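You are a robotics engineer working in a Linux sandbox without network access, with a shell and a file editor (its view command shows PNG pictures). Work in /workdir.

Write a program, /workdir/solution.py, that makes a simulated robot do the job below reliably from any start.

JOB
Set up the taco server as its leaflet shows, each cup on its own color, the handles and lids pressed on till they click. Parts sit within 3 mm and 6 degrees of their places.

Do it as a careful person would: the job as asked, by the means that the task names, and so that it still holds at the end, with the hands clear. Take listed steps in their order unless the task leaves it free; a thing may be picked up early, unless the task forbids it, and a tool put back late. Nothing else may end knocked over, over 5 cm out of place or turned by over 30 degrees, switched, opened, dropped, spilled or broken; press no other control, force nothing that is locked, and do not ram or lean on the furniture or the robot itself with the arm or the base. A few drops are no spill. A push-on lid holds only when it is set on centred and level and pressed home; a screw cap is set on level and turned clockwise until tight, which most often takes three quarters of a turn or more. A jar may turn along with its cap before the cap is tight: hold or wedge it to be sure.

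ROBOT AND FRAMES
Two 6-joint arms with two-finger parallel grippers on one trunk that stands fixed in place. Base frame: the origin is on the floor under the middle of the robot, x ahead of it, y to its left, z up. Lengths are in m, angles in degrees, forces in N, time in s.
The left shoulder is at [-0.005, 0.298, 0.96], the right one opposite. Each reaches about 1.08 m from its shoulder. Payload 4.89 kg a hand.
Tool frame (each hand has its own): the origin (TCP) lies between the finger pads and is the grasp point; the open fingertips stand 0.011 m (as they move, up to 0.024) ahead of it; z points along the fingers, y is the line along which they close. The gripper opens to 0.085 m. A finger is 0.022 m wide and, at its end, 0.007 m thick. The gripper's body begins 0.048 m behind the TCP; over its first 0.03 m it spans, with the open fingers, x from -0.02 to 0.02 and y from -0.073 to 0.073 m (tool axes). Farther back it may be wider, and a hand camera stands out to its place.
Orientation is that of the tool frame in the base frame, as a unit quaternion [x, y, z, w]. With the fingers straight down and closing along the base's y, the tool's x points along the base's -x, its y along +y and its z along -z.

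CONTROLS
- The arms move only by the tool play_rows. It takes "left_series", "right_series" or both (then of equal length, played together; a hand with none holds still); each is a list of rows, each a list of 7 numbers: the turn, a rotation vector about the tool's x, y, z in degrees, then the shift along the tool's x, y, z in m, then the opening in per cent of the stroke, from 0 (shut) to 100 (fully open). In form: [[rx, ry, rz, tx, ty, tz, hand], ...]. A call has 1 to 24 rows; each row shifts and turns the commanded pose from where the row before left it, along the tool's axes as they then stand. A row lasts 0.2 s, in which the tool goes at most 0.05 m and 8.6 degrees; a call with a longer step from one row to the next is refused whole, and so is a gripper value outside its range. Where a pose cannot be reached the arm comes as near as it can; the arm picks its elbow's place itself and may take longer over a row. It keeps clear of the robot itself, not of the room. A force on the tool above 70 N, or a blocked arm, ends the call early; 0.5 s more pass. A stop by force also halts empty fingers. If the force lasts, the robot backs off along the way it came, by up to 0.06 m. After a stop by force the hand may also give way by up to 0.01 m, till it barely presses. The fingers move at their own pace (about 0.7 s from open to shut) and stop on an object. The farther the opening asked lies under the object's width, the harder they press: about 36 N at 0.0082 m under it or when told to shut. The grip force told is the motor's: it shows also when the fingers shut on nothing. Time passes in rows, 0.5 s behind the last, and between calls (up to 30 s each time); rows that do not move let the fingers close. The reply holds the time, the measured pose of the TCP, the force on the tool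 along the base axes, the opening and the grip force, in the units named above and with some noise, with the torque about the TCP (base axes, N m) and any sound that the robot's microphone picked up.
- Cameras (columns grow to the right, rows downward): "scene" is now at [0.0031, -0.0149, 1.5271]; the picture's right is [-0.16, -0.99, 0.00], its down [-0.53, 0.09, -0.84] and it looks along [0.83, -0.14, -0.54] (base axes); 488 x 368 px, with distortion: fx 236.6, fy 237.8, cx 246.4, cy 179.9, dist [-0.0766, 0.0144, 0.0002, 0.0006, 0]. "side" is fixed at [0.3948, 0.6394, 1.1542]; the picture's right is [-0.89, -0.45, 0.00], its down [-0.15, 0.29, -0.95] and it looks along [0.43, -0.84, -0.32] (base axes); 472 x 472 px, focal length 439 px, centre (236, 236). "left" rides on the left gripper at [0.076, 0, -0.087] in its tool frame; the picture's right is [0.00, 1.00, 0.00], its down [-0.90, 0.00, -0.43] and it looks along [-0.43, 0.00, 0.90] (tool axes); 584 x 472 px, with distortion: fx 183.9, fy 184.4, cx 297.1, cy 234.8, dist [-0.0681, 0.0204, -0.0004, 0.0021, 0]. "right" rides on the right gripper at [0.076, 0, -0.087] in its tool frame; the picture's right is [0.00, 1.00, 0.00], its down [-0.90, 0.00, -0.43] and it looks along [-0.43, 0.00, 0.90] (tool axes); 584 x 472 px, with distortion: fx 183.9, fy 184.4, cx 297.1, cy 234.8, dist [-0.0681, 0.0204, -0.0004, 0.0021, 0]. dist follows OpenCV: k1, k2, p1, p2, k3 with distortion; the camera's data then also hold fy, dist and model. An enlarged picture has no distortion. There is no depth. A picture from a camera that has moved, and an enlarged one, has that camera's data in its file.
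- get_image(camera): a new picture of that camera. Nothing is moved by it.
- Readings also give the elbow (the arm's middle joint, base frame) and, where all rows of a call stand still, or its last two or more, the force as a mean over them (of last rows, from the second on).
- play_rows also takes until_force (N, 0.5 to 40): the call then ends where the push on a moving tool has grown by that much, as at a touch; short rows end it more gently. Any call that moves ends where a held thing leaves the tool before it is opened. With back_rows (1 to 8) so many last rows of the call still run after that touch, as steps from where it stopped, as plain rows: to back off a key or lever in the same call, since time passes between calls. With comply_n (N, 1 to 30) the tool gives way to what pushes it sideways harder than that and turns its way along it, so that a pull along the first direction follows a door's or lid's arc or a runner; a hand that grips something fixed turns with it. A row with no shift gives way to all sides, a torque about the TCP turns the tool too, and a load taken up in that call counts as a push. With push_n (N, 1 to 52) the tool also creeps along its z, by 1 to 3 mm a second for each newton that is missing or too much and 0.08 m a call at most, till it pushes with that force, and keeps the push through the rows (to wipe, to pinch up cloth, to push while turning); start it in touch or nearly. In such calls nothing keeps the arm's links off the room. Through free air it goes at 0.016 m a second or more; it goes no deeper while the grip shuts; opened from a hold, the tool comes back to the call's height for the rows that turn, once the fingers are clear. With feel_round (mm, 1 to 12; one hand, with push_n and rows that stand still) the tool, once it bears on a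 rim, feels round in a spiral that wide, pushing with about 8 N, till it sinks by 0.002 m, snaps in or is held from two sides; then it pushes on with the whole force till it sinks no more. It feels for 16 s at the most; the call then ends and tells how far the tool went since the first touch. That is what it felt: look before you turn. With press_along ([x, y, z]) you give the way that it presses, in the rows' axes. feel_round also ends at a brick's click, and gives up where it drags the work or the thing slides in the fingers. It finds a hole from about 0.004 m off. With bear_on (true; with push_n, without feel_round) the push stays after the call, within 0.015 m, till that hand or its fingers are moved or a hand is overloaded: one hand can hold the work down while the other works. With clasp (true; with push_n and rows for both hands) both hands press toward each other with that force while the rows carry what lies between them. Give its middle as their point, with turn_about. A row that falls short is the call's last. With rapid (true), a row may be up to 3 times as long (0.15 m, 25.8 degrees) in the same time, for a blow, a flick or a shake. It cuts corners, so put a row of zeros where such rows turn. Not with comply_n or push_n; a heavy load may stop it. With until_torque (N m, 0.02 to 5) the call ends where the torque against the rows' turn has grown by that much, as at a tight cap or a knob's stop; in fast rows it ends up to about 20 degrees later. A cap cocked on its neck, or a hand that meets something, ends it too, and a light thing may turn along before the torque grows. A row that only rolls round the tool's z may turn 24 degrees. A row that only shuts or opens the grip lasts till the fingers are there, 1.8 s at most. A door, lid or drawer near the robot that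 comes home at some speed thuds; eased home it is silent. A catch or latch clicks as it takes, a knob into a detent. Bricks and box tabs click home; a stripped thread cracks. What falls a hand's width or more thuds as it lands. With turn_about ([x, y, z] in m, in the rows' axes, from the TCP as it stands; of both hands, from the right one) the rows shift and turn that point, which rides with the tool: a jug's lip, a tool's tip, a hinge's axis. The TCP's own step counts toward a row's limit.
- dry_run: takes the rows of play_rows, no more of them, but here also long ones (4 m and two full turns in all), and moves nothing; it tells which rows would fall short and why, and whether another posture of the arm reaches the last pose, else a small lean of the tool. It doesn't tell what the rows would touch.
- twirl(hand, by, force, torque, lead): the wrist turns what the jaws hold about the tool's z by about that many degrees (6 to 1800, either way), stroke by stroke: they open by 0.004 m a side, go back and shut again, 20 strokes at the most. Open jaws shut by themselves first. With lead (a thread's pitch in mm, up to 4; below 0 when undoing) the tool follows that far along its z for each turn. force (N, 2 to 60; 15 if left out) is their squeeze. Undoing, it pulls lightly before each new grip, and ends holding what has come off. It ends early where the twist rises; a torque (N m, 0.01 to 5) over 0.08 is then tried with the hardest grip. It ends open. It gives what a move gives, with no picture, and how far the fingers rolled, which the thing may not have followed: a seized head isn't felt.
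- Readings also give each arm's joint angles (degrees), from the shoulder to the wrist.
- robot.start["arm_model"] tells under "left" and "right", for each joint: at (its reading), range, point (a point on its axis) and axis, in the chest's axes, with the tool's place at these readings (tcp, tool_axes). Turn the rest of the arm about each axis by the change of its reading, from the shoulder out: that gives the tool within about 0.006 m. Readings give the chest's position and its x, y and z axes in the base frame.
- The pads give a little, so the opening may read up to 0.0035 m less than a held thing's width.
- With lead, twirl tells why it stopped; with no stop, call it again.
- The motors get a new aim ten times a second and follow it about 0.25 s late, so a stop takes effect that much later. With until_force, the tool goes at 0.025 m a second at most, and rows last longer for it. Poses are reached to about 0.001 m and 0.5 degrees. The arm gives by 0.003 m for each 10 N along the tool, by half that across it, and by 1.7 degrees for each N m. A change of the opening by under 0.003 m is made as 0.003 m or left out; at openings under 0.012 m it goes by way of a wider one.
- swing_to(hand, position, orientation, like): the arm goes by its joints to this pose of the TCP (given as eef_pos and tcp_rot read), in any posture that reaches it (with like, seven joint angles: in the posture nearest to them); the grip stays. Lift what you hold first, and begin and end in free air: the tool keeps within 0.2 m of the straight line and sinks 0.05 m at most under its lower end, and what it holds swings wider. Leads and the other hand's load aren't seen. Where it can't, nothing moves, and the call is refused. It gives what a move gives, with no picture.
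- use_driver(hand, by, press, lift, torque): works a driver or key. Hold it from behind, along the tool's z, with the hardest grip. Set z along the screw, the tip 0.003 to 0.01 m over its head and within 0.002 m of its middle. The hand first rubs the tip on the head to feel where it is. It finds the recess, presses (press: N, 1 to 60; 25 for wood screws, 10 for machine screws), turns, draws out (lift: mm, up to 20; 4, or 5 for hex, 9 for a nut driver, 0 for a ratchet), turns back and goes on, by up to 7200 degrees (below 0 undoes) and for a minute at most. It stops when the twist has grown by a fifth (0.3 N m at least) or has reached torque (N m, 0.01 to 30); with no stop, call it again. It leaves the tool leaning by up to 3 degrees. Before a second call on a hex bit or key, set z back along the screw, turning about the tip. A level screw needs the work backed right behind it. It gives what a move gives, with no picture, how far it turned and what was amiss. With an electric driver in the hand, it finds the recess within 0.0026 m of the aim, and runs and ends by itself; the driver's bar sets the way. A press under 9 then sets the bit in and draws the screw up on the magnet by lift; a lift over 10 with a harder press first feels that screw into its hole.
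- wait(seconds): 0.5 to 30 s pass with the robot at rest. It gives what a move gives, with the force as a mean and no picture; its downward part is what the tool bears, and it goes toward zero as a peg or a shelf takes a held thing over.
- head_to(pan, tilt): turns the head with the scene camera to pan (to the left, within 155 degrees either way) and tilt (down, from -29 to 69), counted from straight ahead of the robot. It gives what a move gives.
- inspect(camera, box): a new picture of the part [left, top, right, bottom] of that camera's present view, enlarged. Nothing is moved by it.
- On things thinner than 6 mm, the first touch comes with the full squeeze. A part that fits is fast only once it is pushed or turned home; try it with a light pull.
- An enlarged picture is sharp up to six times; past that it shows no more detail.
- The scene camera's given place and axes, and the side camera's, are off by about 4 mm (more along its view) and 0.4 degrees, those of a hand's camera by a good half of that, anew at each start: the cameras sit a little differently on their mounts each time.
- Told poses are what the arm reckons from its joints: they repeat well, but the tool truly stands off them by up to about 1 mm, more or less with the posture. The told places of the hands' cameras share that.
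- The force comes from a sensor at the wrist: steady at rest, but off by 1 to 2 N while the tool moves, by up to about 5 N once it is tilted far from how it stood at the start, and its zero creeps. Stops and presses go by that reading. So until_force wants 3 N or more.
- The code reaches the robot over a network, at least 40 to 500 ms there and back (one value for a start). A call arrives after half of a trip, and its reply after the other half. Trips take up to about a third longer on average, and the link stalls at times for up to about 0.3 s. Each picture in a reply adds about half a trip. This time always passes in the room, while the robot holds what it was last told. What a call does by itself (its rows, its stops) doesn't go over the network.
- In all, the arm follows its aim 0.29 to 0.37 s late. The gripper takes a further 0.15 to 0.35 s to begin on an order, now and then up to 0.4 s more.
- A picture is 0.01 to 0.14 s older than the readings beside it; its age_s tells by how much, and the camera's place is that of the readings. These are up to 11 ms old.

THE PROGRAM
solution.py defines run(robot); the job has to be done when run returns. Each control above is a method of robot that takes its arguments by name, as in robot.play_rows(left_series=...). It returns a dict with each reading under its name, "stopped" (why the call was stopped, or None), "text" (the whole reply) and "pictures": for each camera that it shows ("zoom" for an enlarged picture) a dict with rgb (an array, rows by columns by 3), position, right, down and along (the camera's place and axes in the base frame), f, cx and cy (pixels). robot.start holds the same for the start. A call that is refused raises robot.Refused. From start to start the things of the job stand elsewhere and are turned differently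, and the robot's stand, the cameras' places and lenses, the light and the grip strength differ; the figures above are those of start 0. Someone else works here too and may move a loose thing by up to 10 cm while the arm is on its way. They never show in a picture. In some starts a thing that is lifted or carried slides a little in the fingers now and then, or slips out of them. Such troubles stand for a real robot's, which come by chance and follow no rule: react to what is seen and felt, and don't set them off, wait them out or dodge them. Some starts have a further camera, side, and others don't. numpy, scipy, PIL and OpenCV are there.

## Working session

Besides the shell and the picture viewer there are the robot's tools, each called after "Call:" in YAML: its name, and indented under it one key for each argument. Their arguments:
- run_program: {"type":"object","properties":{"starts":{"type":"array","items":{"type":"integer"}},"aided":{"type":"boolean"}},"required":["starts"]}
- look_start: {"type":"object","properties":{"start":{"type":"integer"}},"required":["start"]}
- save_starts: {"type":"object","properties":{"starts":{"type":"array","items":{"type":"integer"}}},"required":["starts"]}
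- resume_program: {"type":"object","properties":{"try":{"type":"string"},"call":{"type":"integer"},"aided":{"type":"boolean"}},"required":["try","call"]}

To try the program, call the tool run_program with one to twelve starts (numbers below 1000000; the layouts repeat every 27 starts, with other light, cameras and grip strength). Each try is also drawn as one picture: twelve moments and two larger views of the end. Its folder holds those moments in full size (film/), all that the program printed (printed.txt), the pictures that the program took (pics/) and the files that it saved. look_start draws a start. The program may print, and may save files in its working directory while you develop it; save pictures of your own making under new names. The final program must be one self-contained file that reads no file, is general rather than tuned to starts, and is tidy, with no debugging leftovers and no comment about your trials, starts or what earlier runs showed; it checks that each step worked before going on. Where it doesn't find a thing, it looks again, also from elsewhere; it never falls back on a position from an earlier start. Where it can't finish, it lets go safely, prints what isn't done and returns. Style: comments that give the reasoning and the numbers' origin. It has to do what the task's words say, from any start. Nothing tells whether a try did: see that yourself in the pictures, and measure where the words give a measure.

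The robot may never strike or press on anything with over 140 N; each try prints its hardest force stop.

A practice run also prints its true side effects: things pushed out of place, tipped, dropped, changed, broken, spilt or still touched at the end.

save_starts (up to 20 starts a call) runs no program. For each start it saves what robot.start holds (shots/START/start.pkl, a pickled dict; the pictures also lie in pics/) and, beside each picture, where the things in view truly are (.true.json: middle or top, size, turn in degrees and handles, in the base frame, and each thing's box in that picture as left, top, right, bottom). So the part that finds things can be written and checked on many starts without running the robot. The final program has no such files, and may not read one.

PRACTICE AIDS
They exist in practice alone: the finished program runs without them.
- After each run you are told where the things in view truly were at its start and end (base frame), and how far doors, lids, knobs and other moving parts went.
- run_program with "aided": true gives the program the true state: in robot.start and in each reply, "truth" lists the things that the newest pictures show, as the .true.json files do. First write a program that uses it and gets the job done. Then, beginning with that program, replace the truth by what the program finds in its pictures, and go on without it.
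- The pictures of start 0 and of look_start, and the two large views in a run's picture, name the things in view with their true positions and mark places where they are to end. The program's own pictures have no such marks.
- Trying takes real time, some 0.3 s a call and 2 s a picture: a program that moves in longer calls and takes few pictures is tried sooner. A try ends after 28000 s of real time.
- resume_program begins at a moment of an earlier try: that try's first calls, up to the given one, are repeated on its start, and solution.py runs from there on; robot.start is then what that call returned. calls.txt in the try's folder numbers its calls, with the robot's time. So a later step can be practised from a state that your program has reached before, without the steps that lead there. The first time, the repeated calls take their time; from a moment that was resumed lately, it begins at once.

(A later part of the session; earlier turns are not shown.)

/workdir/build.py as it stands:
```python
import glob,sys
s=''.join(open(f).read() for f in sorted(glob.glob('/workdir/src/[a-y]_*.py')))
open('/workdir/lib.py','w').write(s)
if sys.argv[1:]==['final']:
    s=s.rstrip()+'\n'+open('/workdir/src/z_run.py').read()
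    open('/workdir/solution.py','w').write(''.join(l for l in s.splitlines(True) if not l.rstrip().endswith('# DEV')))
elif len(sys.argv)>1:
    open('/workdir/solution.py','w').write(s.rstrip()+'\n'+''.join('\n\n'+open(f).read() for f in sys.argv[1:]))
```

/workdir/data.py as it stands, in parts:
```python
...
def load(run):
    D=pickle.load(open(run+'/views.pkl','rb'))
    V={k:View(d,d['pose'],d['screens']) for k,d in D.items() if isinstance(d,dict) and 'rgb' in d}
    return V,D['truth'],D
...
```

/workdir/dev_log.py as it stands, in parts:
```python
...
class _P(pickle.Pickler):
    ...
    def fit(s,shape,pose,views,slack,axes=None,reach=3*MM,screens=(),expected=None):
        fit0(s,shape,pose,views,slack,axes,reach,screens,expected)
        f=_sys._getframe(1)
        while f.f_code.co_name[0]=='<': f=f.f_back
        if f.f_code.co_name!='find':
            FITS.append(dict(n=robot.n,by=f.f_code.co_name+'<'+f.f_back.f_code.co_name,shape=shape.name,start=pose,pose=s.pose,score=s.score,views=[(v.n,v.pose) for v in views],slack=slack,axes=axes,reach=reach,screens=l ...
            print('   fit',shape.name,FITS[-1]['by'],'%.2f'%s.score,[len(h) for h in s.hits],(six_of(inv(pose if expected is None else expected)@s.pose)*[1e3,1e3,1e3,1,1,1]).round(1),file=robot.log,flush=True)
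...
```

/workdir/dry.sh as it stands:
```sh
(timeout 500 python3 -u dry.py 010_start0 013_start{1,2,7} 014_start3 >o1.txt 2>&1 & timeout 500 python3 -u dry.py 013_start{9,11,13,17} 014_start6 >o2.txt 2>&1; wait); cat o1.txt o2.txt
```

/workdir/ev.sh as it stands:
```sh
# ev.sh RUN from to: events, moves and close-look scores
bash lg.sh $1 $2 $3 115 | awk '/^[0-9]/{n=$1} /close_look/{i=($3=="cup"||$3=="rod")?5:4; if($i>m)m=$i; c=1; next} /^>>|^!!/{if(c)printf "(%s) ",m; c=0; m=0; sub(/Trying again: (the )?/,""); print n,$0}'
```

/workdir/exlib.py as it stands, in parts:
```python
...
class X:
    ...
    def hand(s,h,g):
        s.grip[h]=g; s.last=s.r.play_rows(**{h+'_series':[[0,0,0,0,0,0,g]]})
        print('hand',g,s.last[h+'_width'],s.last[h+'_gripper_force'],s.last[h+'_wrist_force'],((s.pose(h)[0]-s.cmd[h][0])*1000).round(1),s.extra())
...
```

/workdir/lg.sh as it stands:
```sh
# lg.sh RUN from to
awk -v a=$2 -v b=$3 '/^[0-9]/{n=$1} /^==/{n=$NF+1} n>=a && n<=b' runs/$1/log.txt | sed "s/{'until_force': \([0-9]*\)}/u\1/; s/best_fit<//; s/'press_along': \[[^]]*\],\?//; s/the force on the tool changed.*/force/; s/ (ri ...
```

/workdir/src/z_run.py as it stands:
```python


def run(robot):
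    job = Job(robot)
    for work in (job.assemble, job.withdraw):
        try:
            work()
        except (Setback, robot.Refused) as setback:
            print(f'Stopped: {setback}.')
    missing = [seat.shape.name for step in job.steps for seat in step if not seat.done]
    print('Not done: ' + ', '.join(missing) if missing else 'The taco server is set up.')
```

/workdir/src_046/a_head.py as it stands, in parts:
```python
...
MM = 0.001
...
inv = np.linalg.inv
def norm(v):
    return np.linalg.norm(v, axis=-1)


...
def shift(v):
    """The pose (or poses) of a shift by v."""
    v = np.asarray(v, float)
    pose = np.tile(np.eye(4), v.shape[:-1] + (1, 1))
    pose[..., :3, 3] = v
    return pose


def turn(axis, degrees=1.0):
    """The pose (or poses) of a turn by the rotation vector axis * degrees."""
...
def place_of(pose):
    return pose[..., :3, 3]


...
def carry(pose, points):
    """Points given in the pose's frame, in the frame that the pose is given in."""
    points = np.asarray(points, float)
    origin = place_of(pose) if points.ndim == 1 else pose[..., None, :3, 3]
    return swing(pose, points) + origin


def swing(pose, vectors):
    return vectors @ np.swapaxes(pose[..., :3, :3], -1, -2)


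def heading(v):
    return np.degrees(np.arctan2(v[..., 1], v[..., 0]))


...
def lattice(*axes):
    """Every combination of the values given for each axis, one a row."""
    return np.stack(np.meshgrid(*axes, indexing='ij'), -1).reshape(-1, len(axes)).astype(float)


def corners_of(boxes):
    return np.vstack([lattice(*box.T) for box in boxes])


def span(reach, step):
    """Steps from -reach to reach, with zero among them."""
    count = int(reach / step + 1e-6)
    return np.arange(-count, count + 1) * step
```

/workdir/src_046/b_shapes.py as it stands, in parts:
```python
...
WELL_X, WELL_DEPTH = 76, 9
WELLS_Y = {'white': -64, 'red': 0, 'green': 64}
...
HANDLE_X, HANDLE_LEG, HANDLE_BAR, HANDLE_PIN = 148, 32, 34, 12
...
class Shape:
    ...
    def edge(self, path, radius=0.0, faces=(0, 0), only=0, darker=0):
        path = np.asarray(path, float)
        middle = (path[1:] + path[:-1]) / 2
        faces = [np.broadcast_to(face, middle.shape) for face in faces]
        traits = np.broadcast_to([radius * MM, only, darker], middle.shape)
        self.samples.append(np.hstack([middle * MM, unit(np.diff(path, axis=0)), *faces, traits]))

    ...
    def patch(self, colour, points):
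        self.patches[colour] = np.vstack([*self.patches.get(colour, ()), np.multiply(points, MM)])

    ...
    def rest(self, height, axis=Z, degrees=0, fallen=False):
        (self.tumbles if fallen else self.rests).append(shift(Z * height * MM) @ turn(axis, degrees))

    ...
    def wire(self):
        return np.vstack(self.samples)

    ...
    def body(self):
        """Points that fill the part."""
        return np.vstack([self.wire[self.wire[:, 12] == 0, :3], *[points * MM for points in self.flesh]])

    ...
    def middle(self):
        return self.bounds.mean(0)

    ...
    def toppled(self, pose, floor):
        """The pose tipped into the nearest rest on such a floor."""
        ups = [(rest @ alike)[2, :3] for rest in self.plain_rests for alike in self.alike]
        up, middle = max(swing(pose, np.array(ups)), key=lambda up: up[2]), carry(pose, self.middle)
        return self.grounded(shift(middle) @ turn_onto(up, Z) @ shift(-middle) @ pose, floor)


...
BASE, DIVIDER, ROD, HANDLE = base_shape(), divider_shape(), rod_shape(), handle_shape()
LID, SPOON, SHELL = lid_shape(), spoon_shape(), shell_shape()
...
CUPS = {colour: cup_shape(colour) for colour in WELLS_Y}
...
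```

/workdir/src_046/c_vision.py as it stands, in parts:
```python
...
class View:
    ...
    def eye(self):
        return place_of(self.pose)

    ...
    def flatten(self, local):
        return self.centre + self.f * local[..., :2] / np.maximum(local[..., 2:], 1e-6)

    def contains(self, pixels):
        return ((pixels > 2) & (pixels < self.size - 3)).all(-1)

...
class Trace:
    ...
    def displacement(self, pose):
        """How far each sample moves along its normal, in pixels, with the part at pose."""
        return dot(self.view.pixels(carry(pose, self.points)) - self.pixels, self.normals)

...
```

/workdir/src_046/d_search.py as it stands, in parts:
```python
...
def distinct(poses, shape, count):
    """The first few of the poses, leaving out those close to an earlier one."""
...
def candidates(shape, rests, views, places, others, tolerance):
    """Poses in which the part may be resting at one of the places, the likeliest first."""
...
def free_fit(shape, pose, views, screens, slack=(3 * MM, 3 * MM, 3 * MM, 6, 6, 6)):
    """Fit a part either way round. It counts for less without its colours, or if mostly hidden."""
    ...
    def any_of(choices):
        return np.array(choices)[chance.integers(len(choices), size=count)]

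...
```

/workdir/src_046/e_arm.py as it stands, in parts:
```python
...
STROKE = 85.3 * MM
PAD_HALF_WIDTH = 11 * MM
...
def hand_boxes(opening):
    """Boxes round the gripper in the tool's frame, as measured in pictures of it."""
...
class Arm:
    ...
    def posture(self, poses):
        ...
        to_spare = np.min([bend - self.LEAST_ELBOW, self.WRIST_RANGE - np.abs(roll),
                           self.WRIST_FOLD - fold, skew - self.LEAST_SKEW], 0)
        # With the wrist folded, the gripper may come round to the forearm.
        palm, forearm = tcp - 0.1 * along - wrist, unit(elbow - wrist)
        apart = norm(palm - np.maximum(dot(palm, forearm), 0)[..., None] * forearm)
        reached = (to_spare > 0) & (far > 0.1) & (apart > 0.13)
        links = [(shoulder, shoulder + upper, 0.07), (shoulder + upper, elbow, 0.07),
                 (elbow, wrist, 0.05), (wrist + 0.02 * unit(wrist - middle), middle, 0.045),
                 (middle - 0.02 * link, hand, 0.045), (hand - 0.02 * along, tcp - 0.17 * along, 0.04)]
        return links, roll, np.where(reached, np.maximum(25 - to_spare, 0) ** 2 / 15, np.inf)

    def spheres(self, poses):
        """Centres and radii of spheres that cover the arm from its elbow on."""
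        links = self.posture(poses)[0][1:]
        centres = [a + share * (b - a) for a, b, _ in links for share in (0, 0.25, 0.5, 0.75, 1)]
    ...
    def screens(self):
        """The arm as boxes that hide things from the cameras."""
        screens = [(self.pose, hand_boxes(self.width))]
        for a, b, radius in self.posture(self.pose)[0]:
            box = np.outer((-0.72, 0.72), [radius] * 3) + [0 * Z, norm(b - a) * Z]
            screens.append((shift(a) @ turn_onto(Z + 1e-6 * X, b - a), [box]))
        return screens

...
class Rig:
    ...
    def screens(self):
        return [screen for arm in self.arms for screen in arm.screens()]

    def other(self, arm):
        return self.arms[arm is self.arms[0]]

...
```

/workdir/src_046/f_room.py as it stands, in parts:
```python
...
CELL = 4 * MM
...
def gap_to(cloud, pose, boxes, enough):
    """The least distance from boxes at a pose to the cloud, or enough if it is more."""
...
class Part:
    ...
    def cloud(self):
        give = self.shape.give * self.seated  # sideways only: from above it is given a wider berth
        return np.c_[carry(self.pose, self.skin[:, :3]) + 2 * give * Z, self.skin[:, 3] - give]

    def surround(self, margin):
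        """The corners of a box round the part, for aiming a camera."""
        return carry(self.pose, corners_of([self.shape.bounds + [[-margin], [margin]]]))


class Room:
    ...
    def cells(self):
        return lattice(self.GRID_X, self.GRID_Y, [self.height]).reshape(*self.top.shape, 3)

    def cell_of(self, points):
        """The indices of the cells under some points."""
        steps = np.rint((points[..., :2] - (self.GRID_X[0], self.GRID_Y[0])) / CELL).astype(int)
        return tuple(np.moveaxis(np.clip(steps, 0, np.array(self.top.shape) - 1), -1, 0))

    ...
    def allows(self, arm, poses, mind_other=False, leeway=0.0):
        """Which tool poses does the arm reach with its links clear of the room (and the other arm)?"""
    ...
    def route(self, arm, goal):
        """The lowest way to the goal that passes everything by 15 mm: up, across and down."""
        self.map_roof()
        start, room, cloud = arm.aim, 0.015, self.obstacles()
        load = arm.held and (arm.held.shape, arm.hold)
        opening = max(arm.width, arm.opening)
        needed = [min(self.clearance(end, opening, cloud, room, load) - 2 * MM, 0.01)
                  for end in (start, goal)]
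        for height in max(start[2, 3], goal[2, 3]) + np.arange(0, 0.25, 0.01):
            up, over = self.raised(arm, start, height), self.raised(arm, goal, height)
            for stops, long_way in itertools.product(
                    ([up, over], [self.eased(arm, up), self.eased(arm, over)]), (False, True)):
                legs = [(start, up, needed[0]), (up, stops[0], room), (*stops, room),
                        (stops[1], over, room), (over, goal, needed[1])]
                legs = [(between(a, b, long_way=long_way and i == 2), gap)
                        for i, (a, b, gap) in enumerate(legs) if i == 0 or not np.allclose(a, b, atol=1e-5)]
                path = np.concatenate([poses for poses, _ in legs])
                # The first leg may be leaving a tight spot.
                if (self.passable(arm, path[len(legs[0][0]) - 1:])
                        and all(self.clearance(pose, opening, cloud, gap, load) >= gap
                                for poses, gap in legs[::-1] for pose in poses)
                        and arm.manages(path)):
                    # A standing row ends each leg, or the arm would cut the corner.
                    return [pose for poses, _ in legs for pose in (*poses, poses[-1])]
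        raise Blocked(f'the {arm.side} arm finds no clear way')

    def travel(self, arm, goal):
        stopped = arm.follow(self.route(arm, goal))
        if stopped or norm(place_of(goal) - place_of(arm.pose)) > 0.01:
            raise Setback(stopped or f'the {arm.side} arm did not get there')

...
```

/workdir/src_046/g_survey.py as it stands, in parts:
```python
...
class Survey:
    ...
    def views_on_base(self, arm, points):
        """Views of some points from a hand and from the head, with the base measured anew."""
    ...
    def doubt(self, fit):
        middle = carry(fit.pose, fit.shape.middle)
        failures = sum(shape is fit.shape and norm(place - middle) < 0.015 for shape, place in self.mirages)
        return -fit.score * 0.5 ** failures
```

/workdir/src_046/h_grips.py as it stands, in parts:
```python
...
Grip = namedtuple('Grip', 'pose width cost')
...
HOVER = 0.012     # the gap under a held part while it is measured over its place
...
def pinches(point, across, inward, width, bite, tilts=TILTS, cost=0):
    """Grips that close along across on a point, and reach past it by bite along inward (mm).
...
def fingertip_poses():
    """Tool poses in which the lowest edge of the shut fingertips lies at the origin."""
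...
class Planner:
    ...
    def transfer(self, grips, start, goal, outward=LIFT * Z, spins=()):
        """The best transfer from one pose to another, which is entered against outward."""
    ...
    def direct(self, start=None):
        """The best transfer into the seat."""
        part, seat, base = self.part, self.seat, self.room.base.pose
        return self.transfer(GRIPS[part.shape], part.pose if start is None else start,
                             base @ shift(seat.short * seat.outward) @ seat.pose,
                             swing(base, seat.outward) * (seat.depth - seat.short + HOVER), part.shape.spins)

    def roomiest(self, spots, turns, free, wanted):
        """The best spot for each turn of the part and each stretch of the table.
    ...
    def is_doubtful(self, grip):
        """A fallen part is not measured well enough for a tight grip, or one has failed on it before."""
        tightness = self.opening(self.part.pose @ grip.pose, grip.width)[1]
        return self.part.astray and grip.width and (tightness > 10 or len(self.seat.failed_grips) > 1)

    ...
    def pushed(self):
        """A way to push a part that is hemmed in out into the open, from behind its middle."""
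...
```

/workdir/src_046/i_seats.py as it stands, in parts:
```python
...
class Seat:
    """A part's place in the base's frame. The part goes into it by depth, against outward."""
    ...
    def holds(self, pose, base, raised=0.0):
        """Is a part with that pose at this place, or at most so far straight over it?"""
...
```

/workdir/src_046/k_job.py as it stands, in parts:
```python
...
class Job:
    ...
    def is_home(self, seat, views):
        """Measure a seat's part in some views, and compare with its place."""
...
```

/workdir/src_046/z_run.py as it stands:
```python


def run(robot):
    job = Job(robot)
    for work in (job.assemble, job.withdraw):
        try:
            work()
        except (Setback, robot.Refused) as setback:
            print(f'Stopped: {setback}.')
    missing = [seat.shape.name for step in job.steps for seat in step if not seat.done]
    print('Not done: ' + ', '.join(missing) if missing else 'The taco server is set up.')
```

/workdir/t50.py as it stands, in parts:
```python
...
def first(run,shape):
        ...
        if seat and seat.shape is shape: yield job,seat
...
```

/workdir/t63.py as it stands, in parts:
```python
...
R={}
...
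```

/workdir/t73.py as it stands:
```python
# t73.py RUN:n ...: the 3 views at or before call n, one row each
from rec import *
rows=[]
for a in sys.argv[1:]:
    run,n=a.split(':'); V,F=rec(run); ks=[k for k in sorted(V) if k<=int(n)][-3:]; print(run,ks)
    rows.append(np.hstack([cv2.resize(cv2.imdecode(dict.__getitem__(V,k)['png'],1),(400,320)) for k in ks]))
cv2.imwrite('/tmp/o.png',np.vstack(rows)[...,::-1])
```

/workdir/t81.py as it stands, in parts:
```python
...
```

```bash
cd /workdir && cat > fix.txt <<'E'
@b:51
        if round_about is not None:  # an odd count, so that opposite grips fall in between
@b:106
        rests = self.tumbles if fallen else self.rests
        rests.append(shift(Z * height * MM) @ turn(axis, degrees))
@b:115
        sharp_edges = self.wire[self.wire[:, 12] == 0, :3]
        return np.vstack([sharp_edges, *[points * MM for points in self.flesh]])
@b:248
        shape.patch('black', [(0, y, 4), (0, y, 18), (0, side * 28, 30),
                              (0, side * 15, HANDLE_BAR)])
@b:351
    shape.rest(51, Y, 135, fallen=True)  # on one rim; left alone like that, it falls on its side
@c:80
        shown = facing & self.contains(self.flatten(points))
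        ends = np.stack([points - along, points + along], 1)[shown]
@c:142
            'wood': glare | ((warmth > 0.04) & (green > blue)
                             & (green > 0.62 * red) & (green < 1.05 * red)),
@c:143
            'corn': glare | ((warmth > 0.2) & (green > 0.55 * red)
                             & (green - blue > 0.7 * (red - green))),
@c:272
            seen = told @ inv(told @ error) @ pose
            gaps.append((fit.traces[0].displacement(seen) - goal) * weight / 3)
@d:154
    """Fits of such parts but the known ones, at the places or as hinted, the clearest first."""
@d:158
    poses = candidates(shape, rests, views, places, others, tolerance)
    poses = distinct(poses, shape, 2 * count + 8)
@d:180
    """Random poses in which a part may have landed that fell at the last pose or along its trail.
@d:191
    scatters = scatter * any_of([0.3, 1, 1])
    middles = carry(last, shape.middle) + chance.normal(0, scatters, (3, count)).T
@d:224
        offspring = best @ shift(shape.middle) @ changes @ shift(-shape.middle)
        poses = np.concatenate([best, *offspring])
@d:225
    finalists = [*best[:3], *distinct(best, shape, 8)]
    return [free_fit(shape, pose, views, screens) for pose in finalists]
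@e:78
        """The camera's gain in each colour. The bluest third of what lies ahead is table."""
@e:176
                 (middle - 0.02 * link, hand, 0.045),
                 (hand - 0.02 * along, tcp - 0.17 * along, 0.04)]
@e:200
        """Does the robot agree that it can follow a path? Only a steep hand leaves doubt."""
@e:204
        verdict = self.rig.robot.dry_run(**{f'{self.side}_series': rows})['text']
        return 'would fall short' not in verdict
@f:97
        *self.walls, (point, normal) = [max(sides, key=lambda side: side[1] @ way)
                                        for way in (Y, -X, X)]
@f:185
        """Which tool poses does the arm reach, clear of the room (and of the other arm)?"""
@f:189
        headroom = centres[..., 2] - radii - self.roof[self.cell_of(centres)]
        allowed = allowed & (headroom > 0.02 - leeway).all(-1)
@f:226
        """The pose drawn in to the table's front and to a tilt of 45 degrees: there it can turn."""
@f:248
                        for i, (a, b, gap) in enumerate(legs)
                        if i == 0 or not np.allclose(a, b, atol=1e-5)]
@f:265
        """A tool pose from which the hand's camera sees a point, along toward or nearly so."""
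@f:276
        corners = carry(poses, corners_of(hand_boxes(STROKE)))
        cost += 100 * self.strange[self.cell_of(corners)].any(-1)
@g:73
        yaw = heading(swing(fits[0].pose, X))
        level = shift((x, y, room.height)) @ turn(Z, yaw) @ BASE.rests[0]
@g:184
        # It may have dropped into a hole of the base or the board, but it is none of its fellows.
@g:221
        """Note that a part is not as it was seen. If that happens again, it may be leaning."""
@g:229
        failures = sum(shape is fit.shape and norm(place - middle) < 0.015
                       for shape, place in self.mirages)
@h:33
    beside = np.abs(body[:, 0] - tip[0])
    return body[(beside < PAD_HALF_WIDTH - inset) & (body[:, 2] < tip[2] - inset)]
@h:75
            yield from pinches((0, y, HANDLE_BAR), np.cross(down, Y), down, 9.8, 4,
                               cost=20 + abs(y))
@h:88
    # Upside down, it is taken by its rim and turned over.
    yield from pinches((0, 0, 2), Y, Z, 60, 8, (-62, -55, -45, 45, 55, 62))
@h:94
        inward = np.cross(across, Z)
        yield from pinches((0, 0, 53), across, inward, 8, bite, (40, 50, 58), 120 / bite)
@h:146
                crushes = part.shape.brittle and width < 12 * MM  # the jaws overshoot that opening
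                if crushes or width > STROKE - 4 * MM or askew > 0.6:
@h:147
                    continue  # rubber holds up to 30 degrees askew
@h:204
        same = [other for other in alike if np.allclose(grip.pose, other.pose, atol=5e-3)]
        return grip.cost + 15 * (len(alike) + len(same))
@h:241
                             swing(base, seat.outward) * (seat.depth - seat.short + HOVER),
                             part.shape.spins)
@h:265
        # Another kit lies on the table's left half.
        own = room.bare & (room.cells[..., 1] < room.base.middle[1] + 0.35)
@h:272
        """Poses in which the part juts out over the table's front, for a finger to get under it."""
@h:275
        turns = turn(Z, np.arange(0, 360, 90)) @ rest
        return self.roomiest(spots, turns, room.bare | ~room.top, 0.01)
@h:282
        # A part that leans, or is held by one end, turns in the jaws: it might fall off the edge.
@h:284
        sure = [grip for grip in grips
                if flat and abs(carry(inv(grip.pose), shape.middle)[0]) < 0.02]
@h:295
                lying = shape.toppled(first.goal, self.room.height)
                second = first.cost < least and self.direct(lying)
@h:303
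        """Is a grip on a fallen part tighter than it is measured, or has one failed before?"""
@h:305
        shaky = tightness > 10 or len(self.seat.failed_grips) > 1
        return self.part.astray and grip.width and shaky
@h:308
        """Level shifts that bring the part into the open without much rubbing, the best first."""
@h:314
        longest = np.eye(3)[np.argmax(np.ptp(part.shape.bounds, axis=0))]
        lengthwise = heading(swing(part.pose, longest))
@h:318
            gaps, _ = others.query(body + shifts[:, None], distance_upper_bound=0.025)
            gaps = gaps.clip(0, 0.025)
@h:320
            gains = (gaps.mean(1) - gaps[0].mean()
                     - 0.2 * (rubbing - rubbing[0]) - 0.02 * norm(shifts))
@h:331
        cloud[cloud[:, 3] == CELL, 3] = 0  # a push stops at a touch, so holders need no margin
@h:341
            offsets = lattice([0], span(16, 8), (0, 7))
            for tool, off in itertools.product(fingertip_poses(), offsets):
@h:345
                while any(gap_to(points, tool, fingers, MM) < MM for points in (body[::23], body)):
@h:348
                    cost = 40 * (1 + tool[2, 2]) + norm(off)
                    grips.append(Grip(inv(part.pose) @ tool, 0.0, cost))
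@i:47
    cups = [Seat(CUPS[colour], (WELL_X, y, -WELL_DEPTH), WELL_DEPTH)
            for colour, y in WELLS_Y.items()]
@j:79
                       (0.6 * MM, 0.6 * MM, 0.6 * MM, 0.2, 0.5, 0.2), room.screens(but=part),
                       pads, lead)
@j:85
        """Go along inward to a tool pose, feeling for the way. Gives what is left to go."""
@j:105
        for lead in (0.12, 0.03, 0.03, 0, 0, 0):  # at first it most likely sits as it was taken
@j:126
        """Open as wide as there is room for, and back off. The part settles by the gap under it."""
@j:167
        costs = np.where(room.allows(arm, tools), strain + abs(roll), np.inf)
        room.travel(arm, tools[np.argmin(costs)])
@j:190
        left = max((place_of(arm.pose) - end) @ outward, 0)
        self.part.pose = shift(left * outward) @ base.pose @ seat.pose
@k:30
        """One of the parts and its next move: into the seat or else to a handier place."""
@k:36
                push = planner.is_doubtful(transfer.grip) and planner.pushed()
                return planner.part, push or transfer
@k:64
        if part.shape is SPOON:  # it may roll on its stem: only a grip on its bowl sets it square
@k:118
        views = self.survey.views_on_base(self.hand.arm, seat.part.surround(0.05))
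        return self.is_home(seat, views)
@k:125
            # A press would wedge a part that does not stand square.
            square = seat.holds(seat.part.pose, self.room.base, seat.snap)
@k:141
            # Another fallen part may have been leaning on this one.
            self.upset = any(part.astray for part in self.room.parts)
@k:147
        """Note a setback at a seat. A loose part in it is looked at anew, from all sides."""
E
python3 - <<'E'
import re,glob
items=re.split(r'^@(\w):(\d+)\n',open('fix.txt').read(),flags=re.M)[1:]
items=sorted(zip(items[::3],map(int,items[1::3]),items[2::3]),reverse=True)
for f,n,t in items:
    p=glob.glob(f'src/{f}_*.py')[0]; L=open(p).read().splitlines(True); assert len(L[n-1])>101,(f,n); L[n-1]=t; open(p,'w').write(''.join(L))
E
awk 'length>100 {print FILENAME":"FNR": "$0}' src/*.py; sed -n 72,86p src/c_vision.py; python3 build.py && bash dry.sh
```

```text
        self.depth = np.full(self.size[::-1] // self.BLOCK + 1, np.inf)  # of what blocks the sight
        self.block(self.screens, 2 * MM)

    def explain(self, shape, pose):
        """Leave a known part's edges out of the search for other parts."""
        local = inv(self.pose) @ pose
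        points, _, facing = outline(shape.wire, local)
        along = 5 * MM * swing(local, shape.wire[:, 3:6])  # about as far as the next sample
        shown = facing & self.contains(self.flatten(points))
        ends = np.stack([points - along, points + along], 1)[shown]
        cv2.polylines(self.explained, np.rint(self.flatten(ends)).astype(np.int32), False, 1, 3)

    def spot(self, local):
        """Which points, given in the camera's frame, are in sight, and their array indices."""
        pixels = self.flatten(local)
010_start0 313 117 1838 25s
013_start1 295 115 1642 17s
013_start2 304 116 1713 25s
013_start7 308 116 1774 26s
014_start3 295 115 1630 16s
013_start9 325 122 1825 28s
013_start11 363 117 1836 46s
013_start13 307 115 1928 17s
013_start17 307 116 1755 23s
014_start6 296 115 1636 16s
```

```bash
cd /workdir && cat > chk.py <<'E'
# chk.py RUNPREFIX: worst true offset (mm, deg) of the listed parts in the last picture
import pickle,glob,sys,numpy as np
W={'sour':-64,'sals':0,'guac':64}
P={'rack':[(x,0,776) for x in(-112,-68,-24,20)],'taco':[(x,0,787) for x in(-90,-46,-2)],'tie ':[(-42,69,785.5)],'dip ':[(120,y,791) for y in W.values()],'carr':[(x,0,774) for x in(-148,148)],**{k:[(76,y,770)] for k,y in W.items()}}
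for d in sorted(glob.glob('runs/%s*'%sys.argv[1])):
    h=open(sorted(glob.glob(d+'/views*.pkl'))[-1],'rb')
    while h.peek(1): T=pickle.load(h)['truth']
    g=lambda t:np.array(t[[k for k in t if 'middle' in k or 'cent' in k][0]]); y=lambda t:t[[k for k in t if 'turn' in k or 'yaw' in k][0]]
    b=[t for t in T if 'base' in t['name']][0]; a=np.radians(y(b)); R=np.array([[np.cos(a),np.sin(a),0],[-np.sin(a),np.cos(a),0],[0,0,1]]); o=[]
    for t in T:
        k=t['name'][:4]
        if t is b or k not in P: continue
        p=R@(g(t)-g(b)*(1,1,0))*1e3; o.append((min(np.linalg.norm(p-q) for q in P[k]),abs((y(t)-y(b)+90)%180-90)*(k in('rack','taco','dip ','carr')),k))
    print(d[5:],len(o),'%.1f %s'%max(o)[::2],'%.0f'%max(e[1] for e in o),end=' | ')
E
python3 chk.py 039; python3 build.py dev_log.py dev_job.py
```

```text
039_start64 15 2.1 taco 1 | 039_start66 15 1.7 taco 1 | 039_start68 15 1.9 sals 1 | 039_start69 15 1.4 rack 0 | 039_start70 15 1.1 taco 0 | 039_start83 15 1.9 taco 1 | 
```

Call:
run_program:
  starts: [163,165,167,169,171,173]
  aided: true

```text
start 163: the program ran to its end; ended at 815 s after 444 calls; force stops 0; side effects: none; picture: runs/047_start163/film.png
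truly, at the start (base frame, m): taco server base middle [0.742, -0.315, 0.75], turned -91.0 degrees; rack divider middle [0.685, 0.028, 0.77], turned -78.0 degrees; rack divider middle [0.693, -0.007, 0.77], turned -78.0 degrees; rack divider middle [0.7, -0.042, 0.77], turned -78.0 degrees; rack divider middle [0.707, -0.078, 0.77], turned -78.0 degrees; taco shell middle [0.912, 0.08, 0.767], turned -99.0 degrees; taco shell middle [0.908, -0.053, 0.775], turned -85.0 degrees; taco shell middle [0.913, -0.107, 0.775], turned -85.0 degrees; tie rod middle [0.896, -0.359, 0.766], turned 177.0 degrees; guacamole cup middle [0.742, -0.655, 0.759], turned 15.0 degrees; dip spoon middle [0.933, -0.421, 0.79], turned -93.0 degrees; salsa cup middle [1.106, -0.61, 0.759], turned -35.0 degrees; dip spoon middle [0.931, -0.456, 0.79], turned -93.0 degrees; sour cream cup middle [1.051, -0.734, 0.759], turned 152.0 degrees; dip spoon middle [0.93, -0.491, 0.79], turned -93.0 degrees; carrying handle middle [0.942, -0.247, 0.771], turned -3.0 degrees
truly, at the end (base frame, m): taco server base middle [0.742, -0.315, 0.75], turned -91.0 degrees; rack divider middle [0.742, -0.334, 0.776], turned -91.0 degrees; rack divider middle [0.742, -0.291, 0.776], turned -91.0 degrees; rack divider middle [0.743, -0.247, 0.776], turned -91.0 degrees; rack divider middle [0.743, -0.203, 0.776], turned -91.0 degrees; taco shell middle [0.742, -0.224, 0.787], turned -91.0 degrees; taco shell middle [0.742, -0.313, 0.787], turned -91.0 degrees; taco shell middle [0.742, -0.268, 0.787], turned -91.0 degrees; tie rod middle [0.812, -0.273, 0.785], turned 180.0 degrees; guacamole cup middle [0.806, -0.392, 0.77], turned 71.0 degrees; dip spoon middle [0.677, -0.435, 0.791], turned -91.0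 degrees; salsa cup middle [0.742, -0.391, 0.77], turned -21.0 degrees; dip spoon middle [0.741, -0.434, 0.791], turned -91.0 degrees; sour cream cup middle [0.678, -0.389, 0.77], turned -169.0 degrees; dip spoon middle [0.805, -0.435, 0.791], turned -91.0 degrees; carrying handle middle [0.74, -0.463, 0.774], turned -90.0 degrees
444 ALL DONE |

start 165: the program ran to its end; ended at 975 s after 508 calls; force stops 0; side effects: none; picture: runs/047_start165/film.png
truly, at the start (base frame, m): taco server base middle [0.737, -0.318, 0.75], turned -94.0 degrees; rack divider middle [0.72, -0.006, 0.77], turned -90.0 degrees; rack divider middle [0.72, -0.042, 0.77], turned -90.0 degrees; rack divider middle [0.72, -0.078, 0.77], turned -90.0 degrees; rack divider middle [0.72, -0.114, 0.77], turned -90.0 degrees; taco shell middle [0.748, 0.064, 0.767], turned 89.0 degrees; taco shell middle [0.922, -0.033, 0.775], turned -97.0 degrees; taco shell middle [0.916, -0.087, 0.775], turned -97.0 degrees; tie rod middle [0.916, -0.332, 0.766], turned 174.0 degrees; guacamole cup middle [0.669, -0.715, 0.759], turned 102.0 degrees; dip spoon middle [0.949, -0.396, 0.79], turned -96.0 degrees; salsa cup middle [0.954, -0.533, 0.759], turned -174.0 degrees; dip spoon middle [0.946, -0.431, 0.79], turned -96.0 degrees; sour cream cup middle [0.791, -0.647, 0.759], turned -7.0 degrees; dip spoon middle [0.942, -0.466, 0.79], turned -96.0 degrees; carrying handle middle [0.968, -0.222, 0.771], turned -6.0 degrees
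truly, at the end (base frame, m): taco server base middle [0.732, -0.315, 0.75], turned -95.0 degrees; rack divider middle [0.731, -0.335, 0.776], turned -95.0 degrees; rack divider middle [0.734, -0.291, 0.776], turned -95.0 degrees; rack divider middle [0.738, -0.247, 0.776], turned -95.0 degrees; rack divider middle [0.741, -0.204, 0.776], turned -95.0 degrees; taco shell middle [0.736, -0.269, 0.787], turned 85.0 degrees; taco shell middle [0.74, -0.225, 0.787], turned -94.0 degrees; taco shell middle [0.733, -0.313, 0.787], turned -94.0 degrees; tie rod middle [0.804, -0.279, 0.785], turned -5.0 degrees; guacamole cup middle [0.79, -0.397, 0.77], turned 154.0 degrees; dip spoon middle [0.658, -0.429, 0.791], turned -95.0 degrees; salsa cup middle [0.726, -0.391, 0.77], turned -161.0 degrees; dip spoon middle [0.722, -0.435, 0.791], turned -95.0 degrees; sour cream cup middle [0.662, -0.385, 0.77], turned 5.0 degrees; dip spoon middle [0.786, -0.44, 0.791], turned -95.0 degrees; carrying handle middle [0.745, -0.168, 0.774], turned -95.0 degrees
121 divider does not sit right. | 308 lid is not where it was. | 508 ALL DONE |

start 167: the program ran to its end; ended at 922 s after 481 calls; force stops 0; side effects: none; picture: runs/047_start167/film.png
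truly, at the start (base frame, m): taco server base middle [0.737, -0.327, 0.75], turned -99.0 degrees; rack divider middle [0.691, 0.017, 0.77], turned -86.0 degrees; rack divider middle [0.693, -0.019, 0.77], turned -86.0 degrees; rack divider middle [0.696, -0.055, 0.77], turned -86.0 degrees; rack divider middle [0.698, -0.091, 0.77], turned -86.0 degrees; taco shell middle [0.924, 0.036, 0.775], turned -91.0 degrees; taco shell middle [0.923, -0.018, 0.775], turned -91.0 degrees; taco shell middle [0.922, -0.072, 0.775], turned -91.0 degrees; tie rod middle [0.894, -0.342, 0.766], turned -179.0 degrees; guacamole cup middle [0.932, -0.577, 0.759], turned -94.0 degrees; dip spoon middle [0.936, -0.401, 0.79], turned -89.0 degrees; salsa cup middle [0.655, -0.576, 0.759], turned 145.0 degrees; dip spoon middle [0.937, -0.436, 0.79], turned -89.0 degrees; sour cream cup middle [0.755, -0.582, 0.759], turned -57.0 degrees; dip spoon middle [0.937, -0.471, 0.79], turned -89.0 degrees; carrying handle middle [0.932, -0.226, 0.771], turned 1.0 degrees
truly, at the end (base frame, m): taco server base middle [0.737, -0.327, 0.75], turned -100.0 degrees; rack divider middle [0.734, -0.347, 0.776], turned -100.0 degrees; rack divider middle [0.741, -0.303, 0.776], turned -100.0 degrees; rack divider middle [0.749, -0.26, 0.776], turned -100.0 degrees; rack divider middle [0.756, -0.216, 0.776], turned -100.0 degrees; taco shell middle [0.753, -0.238, 0.787], turned -99.0 degrees; taco shell middle [0.738, -0.324, 0.787], turned -99.0 degrees; taco shell middle [0.745, -0.282, 0.787], turned -99.0 degrees; tie rod middle [0.812, -0.297, 0.785], turned -10.0 degrees; guacamole cup middle [0.788, -0.412, 0.77], turned -56.0 degrees; dip spoon middle [0.717, -0.446, 0.791], turned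 -100.0 degrees; salsa cup middle [0.725, -0.402, 0.77], turned 168.0 degrees; dip spoon middle [0.781, -0.456, 0.791], turned -100.0 degrees; sour cream cup middle [0.662, -0.392, 0.77], turned -26.0 degrees; dip spoon middle [0.654, -0.435, 0.791], turned -100.0 degrees; carrying handle middle [0.762, -0.181, 0.774], turned -100.0 degrees
318 spoon does not sit right. | 481 ALL DONE |

start 169: the program ran to its end; ended at 1811 s after 651 calls; force stops 0; side effects: taco handle0 on the floor; picture: runs/047_start169/film.png
truly, at the start (base frame, m): taco server base middle [0.765, -0.33, 0.75], turned -90.0 degrees; rack divider middle [0.704, -0.013, 0.77], turned -87.0 degrees; rack divider middle [0.706, -0.049, 0.77], turned -87.0 degrees; rack divider middle [0.709, -0.085, 0.77], turned -87.0 degrees; rack divider middle [0.711, -0.121, 0.77], turned -87.0 degrees; taco shell middle [0.72, 0.057, 0.767], turned -100.0 degrees; taco shell middle [0.882, -0.064, 0.775], turned -93.0 degrees; taco shell middle [0.879, -0.118, 0.775], turned -93.0 degrees; tie rod middle [0.922, -0.388, 0.766], turned -173.0 degrees; guacamole cup middle [0.673, -0.688, 0.759], turned -71.0 degrees; dip spoon middle [0.969, -0.442, 0.79], turned -83.0 degrees; salsa cup middle [0.816, -0.601, 0.759], turned -42.0 degrees; dip spoon middle [0.974, -0.477, 0.79], turned -83.0 degrees; sour cream cup middle [0.819, -0.728, 0.759], turned 79.0 degrees; dip spoon middle [0.978, -0.512, 0.79], turned -83.0 degrees; carrying handle middle [1.062, -0.111, 0.747], turned 92.0 degrees
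truly, at the end (base frame, m): taco server base middle [0.765, -0.33, 0.75], turned -90.0 degrees; rack divider middle [0.765, -0.349, 0.776], turned -90.0 degrees; rack divider middle [0.765, -0.305, 0.776], turned -90.0 degrees; rack divider middle [0.765, -0.261, 0.776], turned -90.0 degrees; rack divider middle [0.765, -0.218, 0.776], turned -90.0 degrees; taco shell middle [0.72, 0.057, 0.767], turned -100.0 degrees; taco shell middle [0.882, -0.064, 0.775], turned -93.0 degrees; taco shell middle [0.879, -0.118, 0.775], turned -93.0 degrees; tie rod middle [0.834, -0.287, 0.785], turned 180.0 degrees; guacamole cup middle [0.673, -0.688, 0.759], turned -71.0 degrees; dip spoon middle [0.969, -0.442, 0.79], turned -83.0 degrees; salsa cup middle [0.816, -0.601, 0.759], turned -42.0 degrees; dip spoon middle [0.974, -0.477, 0.79], turned -83.0 degrees; sour cream cup middle [0.819, -0.728, 0.759], turned 79.0 degrees; dip spoon middle [0.978, -0.512, 0.79], turned -83.0 degrees; carrying handle middle [0.112, 0.261, 0.007], turned -77.0 degrees
180 handle is not where it was. | 269 fallen handle is not in sight. | 298 no handle is in sight and in reach. | 353 fallen handle is not in sight. | 385 handle is not where it was. | 449 fallen handle is not in sight. | 479 no handle is in sight and in reach. | 533 fallen handle is not in sight. | 563 no handle is in sight and in reach. | 649 jaws missed handle. | 649 Stopped: a step cannot be finished | 651 ['handle'] |

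start 171: the program ran to its end; ended at 973 s after 511 calls; force stops 0; side effects: none; picture: runs/047_start171/film.png
truly, at the start (base frame, m): taco server base middle [0.743, -0.318, 0.75], turned -94.0 degrees; rack divider middle [0.738, 0.008, 0.77], turned -107.0 degrees; rack divider middle [0.728, -0.027, 0.77], turned -107.0 degrees; rack divider middle [0.718, -0.061, 0.77], turned -107.0 degrees; rack divider middle [0.707, -0.096, 0.77], turned -107.0 degrees; taco shell middle [0.944, 0.079, 0.767], turned -41.0 degrees; taco shell middle [0.892, -0.055, 0.775], turned -90.0 degrees; taco shell middle [0.892, -0.109, 0.775], turned -90.0 degrees; tie rod middle [0.929, -0.346, 0.766], turned -179.0 degrees; guacamole cup middle [0.691, -0.67, 0.759], turned -34.0 degrees; dip spoon middle [0.971, -0.405, 0.79], turned -89.0 degrees; salsa cup middle [0.917, -0.576, 0.759], turned -72.0 degrees; dip spoon middle [0.972, -0.44, 0.79], turned -89.0 degrees; sour cream cup middle [0.803, -0.64, 0.759], turned -177.0 degrees; dip spoon middle [0.973, -0.475, 0.79], turned -89.0 degrees; carrying handle middle [0.894, -0.187, 0.747], turned 168.0 degrees
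truly, at the end (base frame, m): taco server base middle [0.743, -0.319, 0.75], turned -94.0 degrees; rack divider middle [0.742, -0.339, 0.776], turned -94.0 degrees; rack divider middle [0.745, -0.295, 0.776], turned -94.0 degrees; rack divider middle [0.748, -0.251, 0.776], turned -94.0 degrees; rack divider middle [0.751, -0.207, 0.776], turned -94.0 degrees; taco shell middle [0.749, -0.229, 0.787], turned 86.0 degrees; taco shell middle [0.743, -0.317, 0.787], turned -94.0 degrees; taco shell middle [0.747, -0.273, 0.787], turned -94.0 degrees; tie rod middle [0.815, -0.282, 0.785], turned 176.0 degrees; guacamole cup middle [0.802, -0.4, 0.77], turned 32.0 degrees; dip spoon middle [0.672, -0.434, 0.791], turned -94.0 degrees; salsa cup middle [0.738, -0.395, 0.77], turned -56.0 degrees; dip spoon middle [0.735, -0.439, 0.791], turned -94.0 degrees; sour cream cup middle [0.675, -0.391, 0.77], turned 179.0 degrees; dip spoon middle [0.799, -0.443, 0.791], turned -93.0 degrees; carrying handle middle [0.733, -0.467, 0.774], turned 86.0 degrees
232 green cup is not where it was. | 511 ALL DONE |

start 173: the program ran to its end; ended at 955 s after 515 calls; force stops 0; side effects: none; picture: runs/047_start173/film.png
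truly, at the start (base frame, m): taco server base middle [0.763, -0.368, 0.75], turned -86.0 degrees; rack divider middle [0.723, -0.042, 0.77], turned -104.0 degrees; rack divider middle [0.715, -0.077, 0.77], turned -104.0 degrees; rack divider middle [0.706, -0.112, 0.77], turned -104.0 degrees; rack divider middle [0.697, -0.147, 0.77], turned -104.0 degrees; taco shell middle [0.973, 0.008, 0.767], turned -175.0 degrees; taco shell middle [0.881, -0.096, 0.775], turned -82.0 degrees; taco shell middle [0.889, -0.149, 0.775], turned -82.0 degrees; tie rod middle [0.908, -0.39, 0.766], turned -180.0 degrees; guacamole cup middle [0.787, -0.593, 0.759], turned -88.0 degrees; dip spoon middle [0.948, -0.45, 0.79], turned -90.0 degrees; salsa cup middle [0.96, -0.593, 0.759], turned -7.0 degrees; dip spoon middle [0.948, -0.485, 0.79], turned -90.0 degrees; sour cream cup middle [1.068, -0.669, 0.759], turned 134.0 degrees; dip spoon middle [0.948, -0.52, 0.79], turned -90.0 degrees; carrying handle middle [0.976, -0.232, 0.747], turned 30.0 degrees
truly, at the end (base frame, m): taco server base middle [0.762, -0.368, 0.75], turned -86.0 degrees; rack divider middle [0.764, -0.388, 0.776], turned -86.0 degrees; rack divider middle [0.761, -0.344, 0.776], turned -86.0 degrees; rack divider middle [0.758, -0.3, 0.776], turned -86.0 degrees; rack divider middle [0.754, -0.256, 0.776], turned -86.0 degrees; taco shell middle [0.759, -0.322, 0.787], turned 94.0 degrees; taco shell middle [0.757, -0.278, 0.787], turned -86.0 degrees; taco shell middle [0.763, -0.365, 0.787], turned -86.0 degrees; tie rod middle [0.828, -0.321, 0.785], turned -176.0 degrees; guacamole cup middle [0.832, -0.44, 0.77], turned -106.0 degrees; dip spoon middle [0.771, -0.487, 0.791], turned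 -86.0 degrees; salsa cup middle [0.768, -0.444, 0.77], turned 11.0 degrees; dip spoon middle [0.835, -0.484, 0.791], turned -86.0 degrees; sour cream cup middle [0.704, -0.448, 0.77], turned 139.0 degrees; dip spoon middle [0.707, -0.492, 0.791], turned -86.0 degrees; carrying handle middle [0.773, -0.516, 0.774], turned -86.0 degrees
515 ALL DONE |
```

```bash
cd /workdir; python3 chk.py 047; echo; bash ev.sh 047_start169 130 700 | cut -c1-130; python3 t81.py 047_start169 carr 0 700; python3 t73.py 047_start169:180 047_start169:226
```

```text
047_start163 15 1.9 taco 1 | 047_start165 15 1.1 guac 1 | 047_start167 15 1.8 dip  1 | 047_start169 15 1100.4 carr 13 | 047_start171 15 1.3 sour 1 | 047_start173 15 1.5 taco 0 | 
140 >> handle tilt 0 at [ .96 -.368 .772] seat(r w10 t8>7 c3) 0s
163 >> handle tilt 94 at [ 1.061 -.111 .747] edge(r w10 t37>38 c118) 10s
176 >> handle tilt 94 at [ .589 -.021 .747] seat(r w10 t72>22 c43) 0s
179 !! handle is not where it was.
208 >> handle tilt 94 at [ .845 -.101 .747] push(r w0 t40>40 c25) 30s
(.30) 267 !! fallen handle is not in sight.
296 !! no handle is in sight and in reach.
(.39) 351 !! fallen handle is not in sight.
381 >> handle tilt 94 at [.786 .26 .747] table(r w51 t20>20 c203) 6s
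384 !! handle is not where it was.
(.56) 447 !! fallen handle is not in sight.
477 !! no handle is in sight and in reach.
(.42) 531 !! fallen handle is not in sight.
561 !! no handle is in sight and in reach.
(.56) 640 >> handle tilt 139 at [1.036 .021 .789] table(r w16 t40>40 c183) 12s
649 !! jaws missed the handle.
649 !! Stopped: a step cannot be finished
651 !! ['handle']
5 [('carry', (1.062, -0.111, 0.747))]
180 [('carry', (0.112, 0.261, 0.007))]
047_start169 [157, 166, 180]
047_start169 [223, 225, 226]
```

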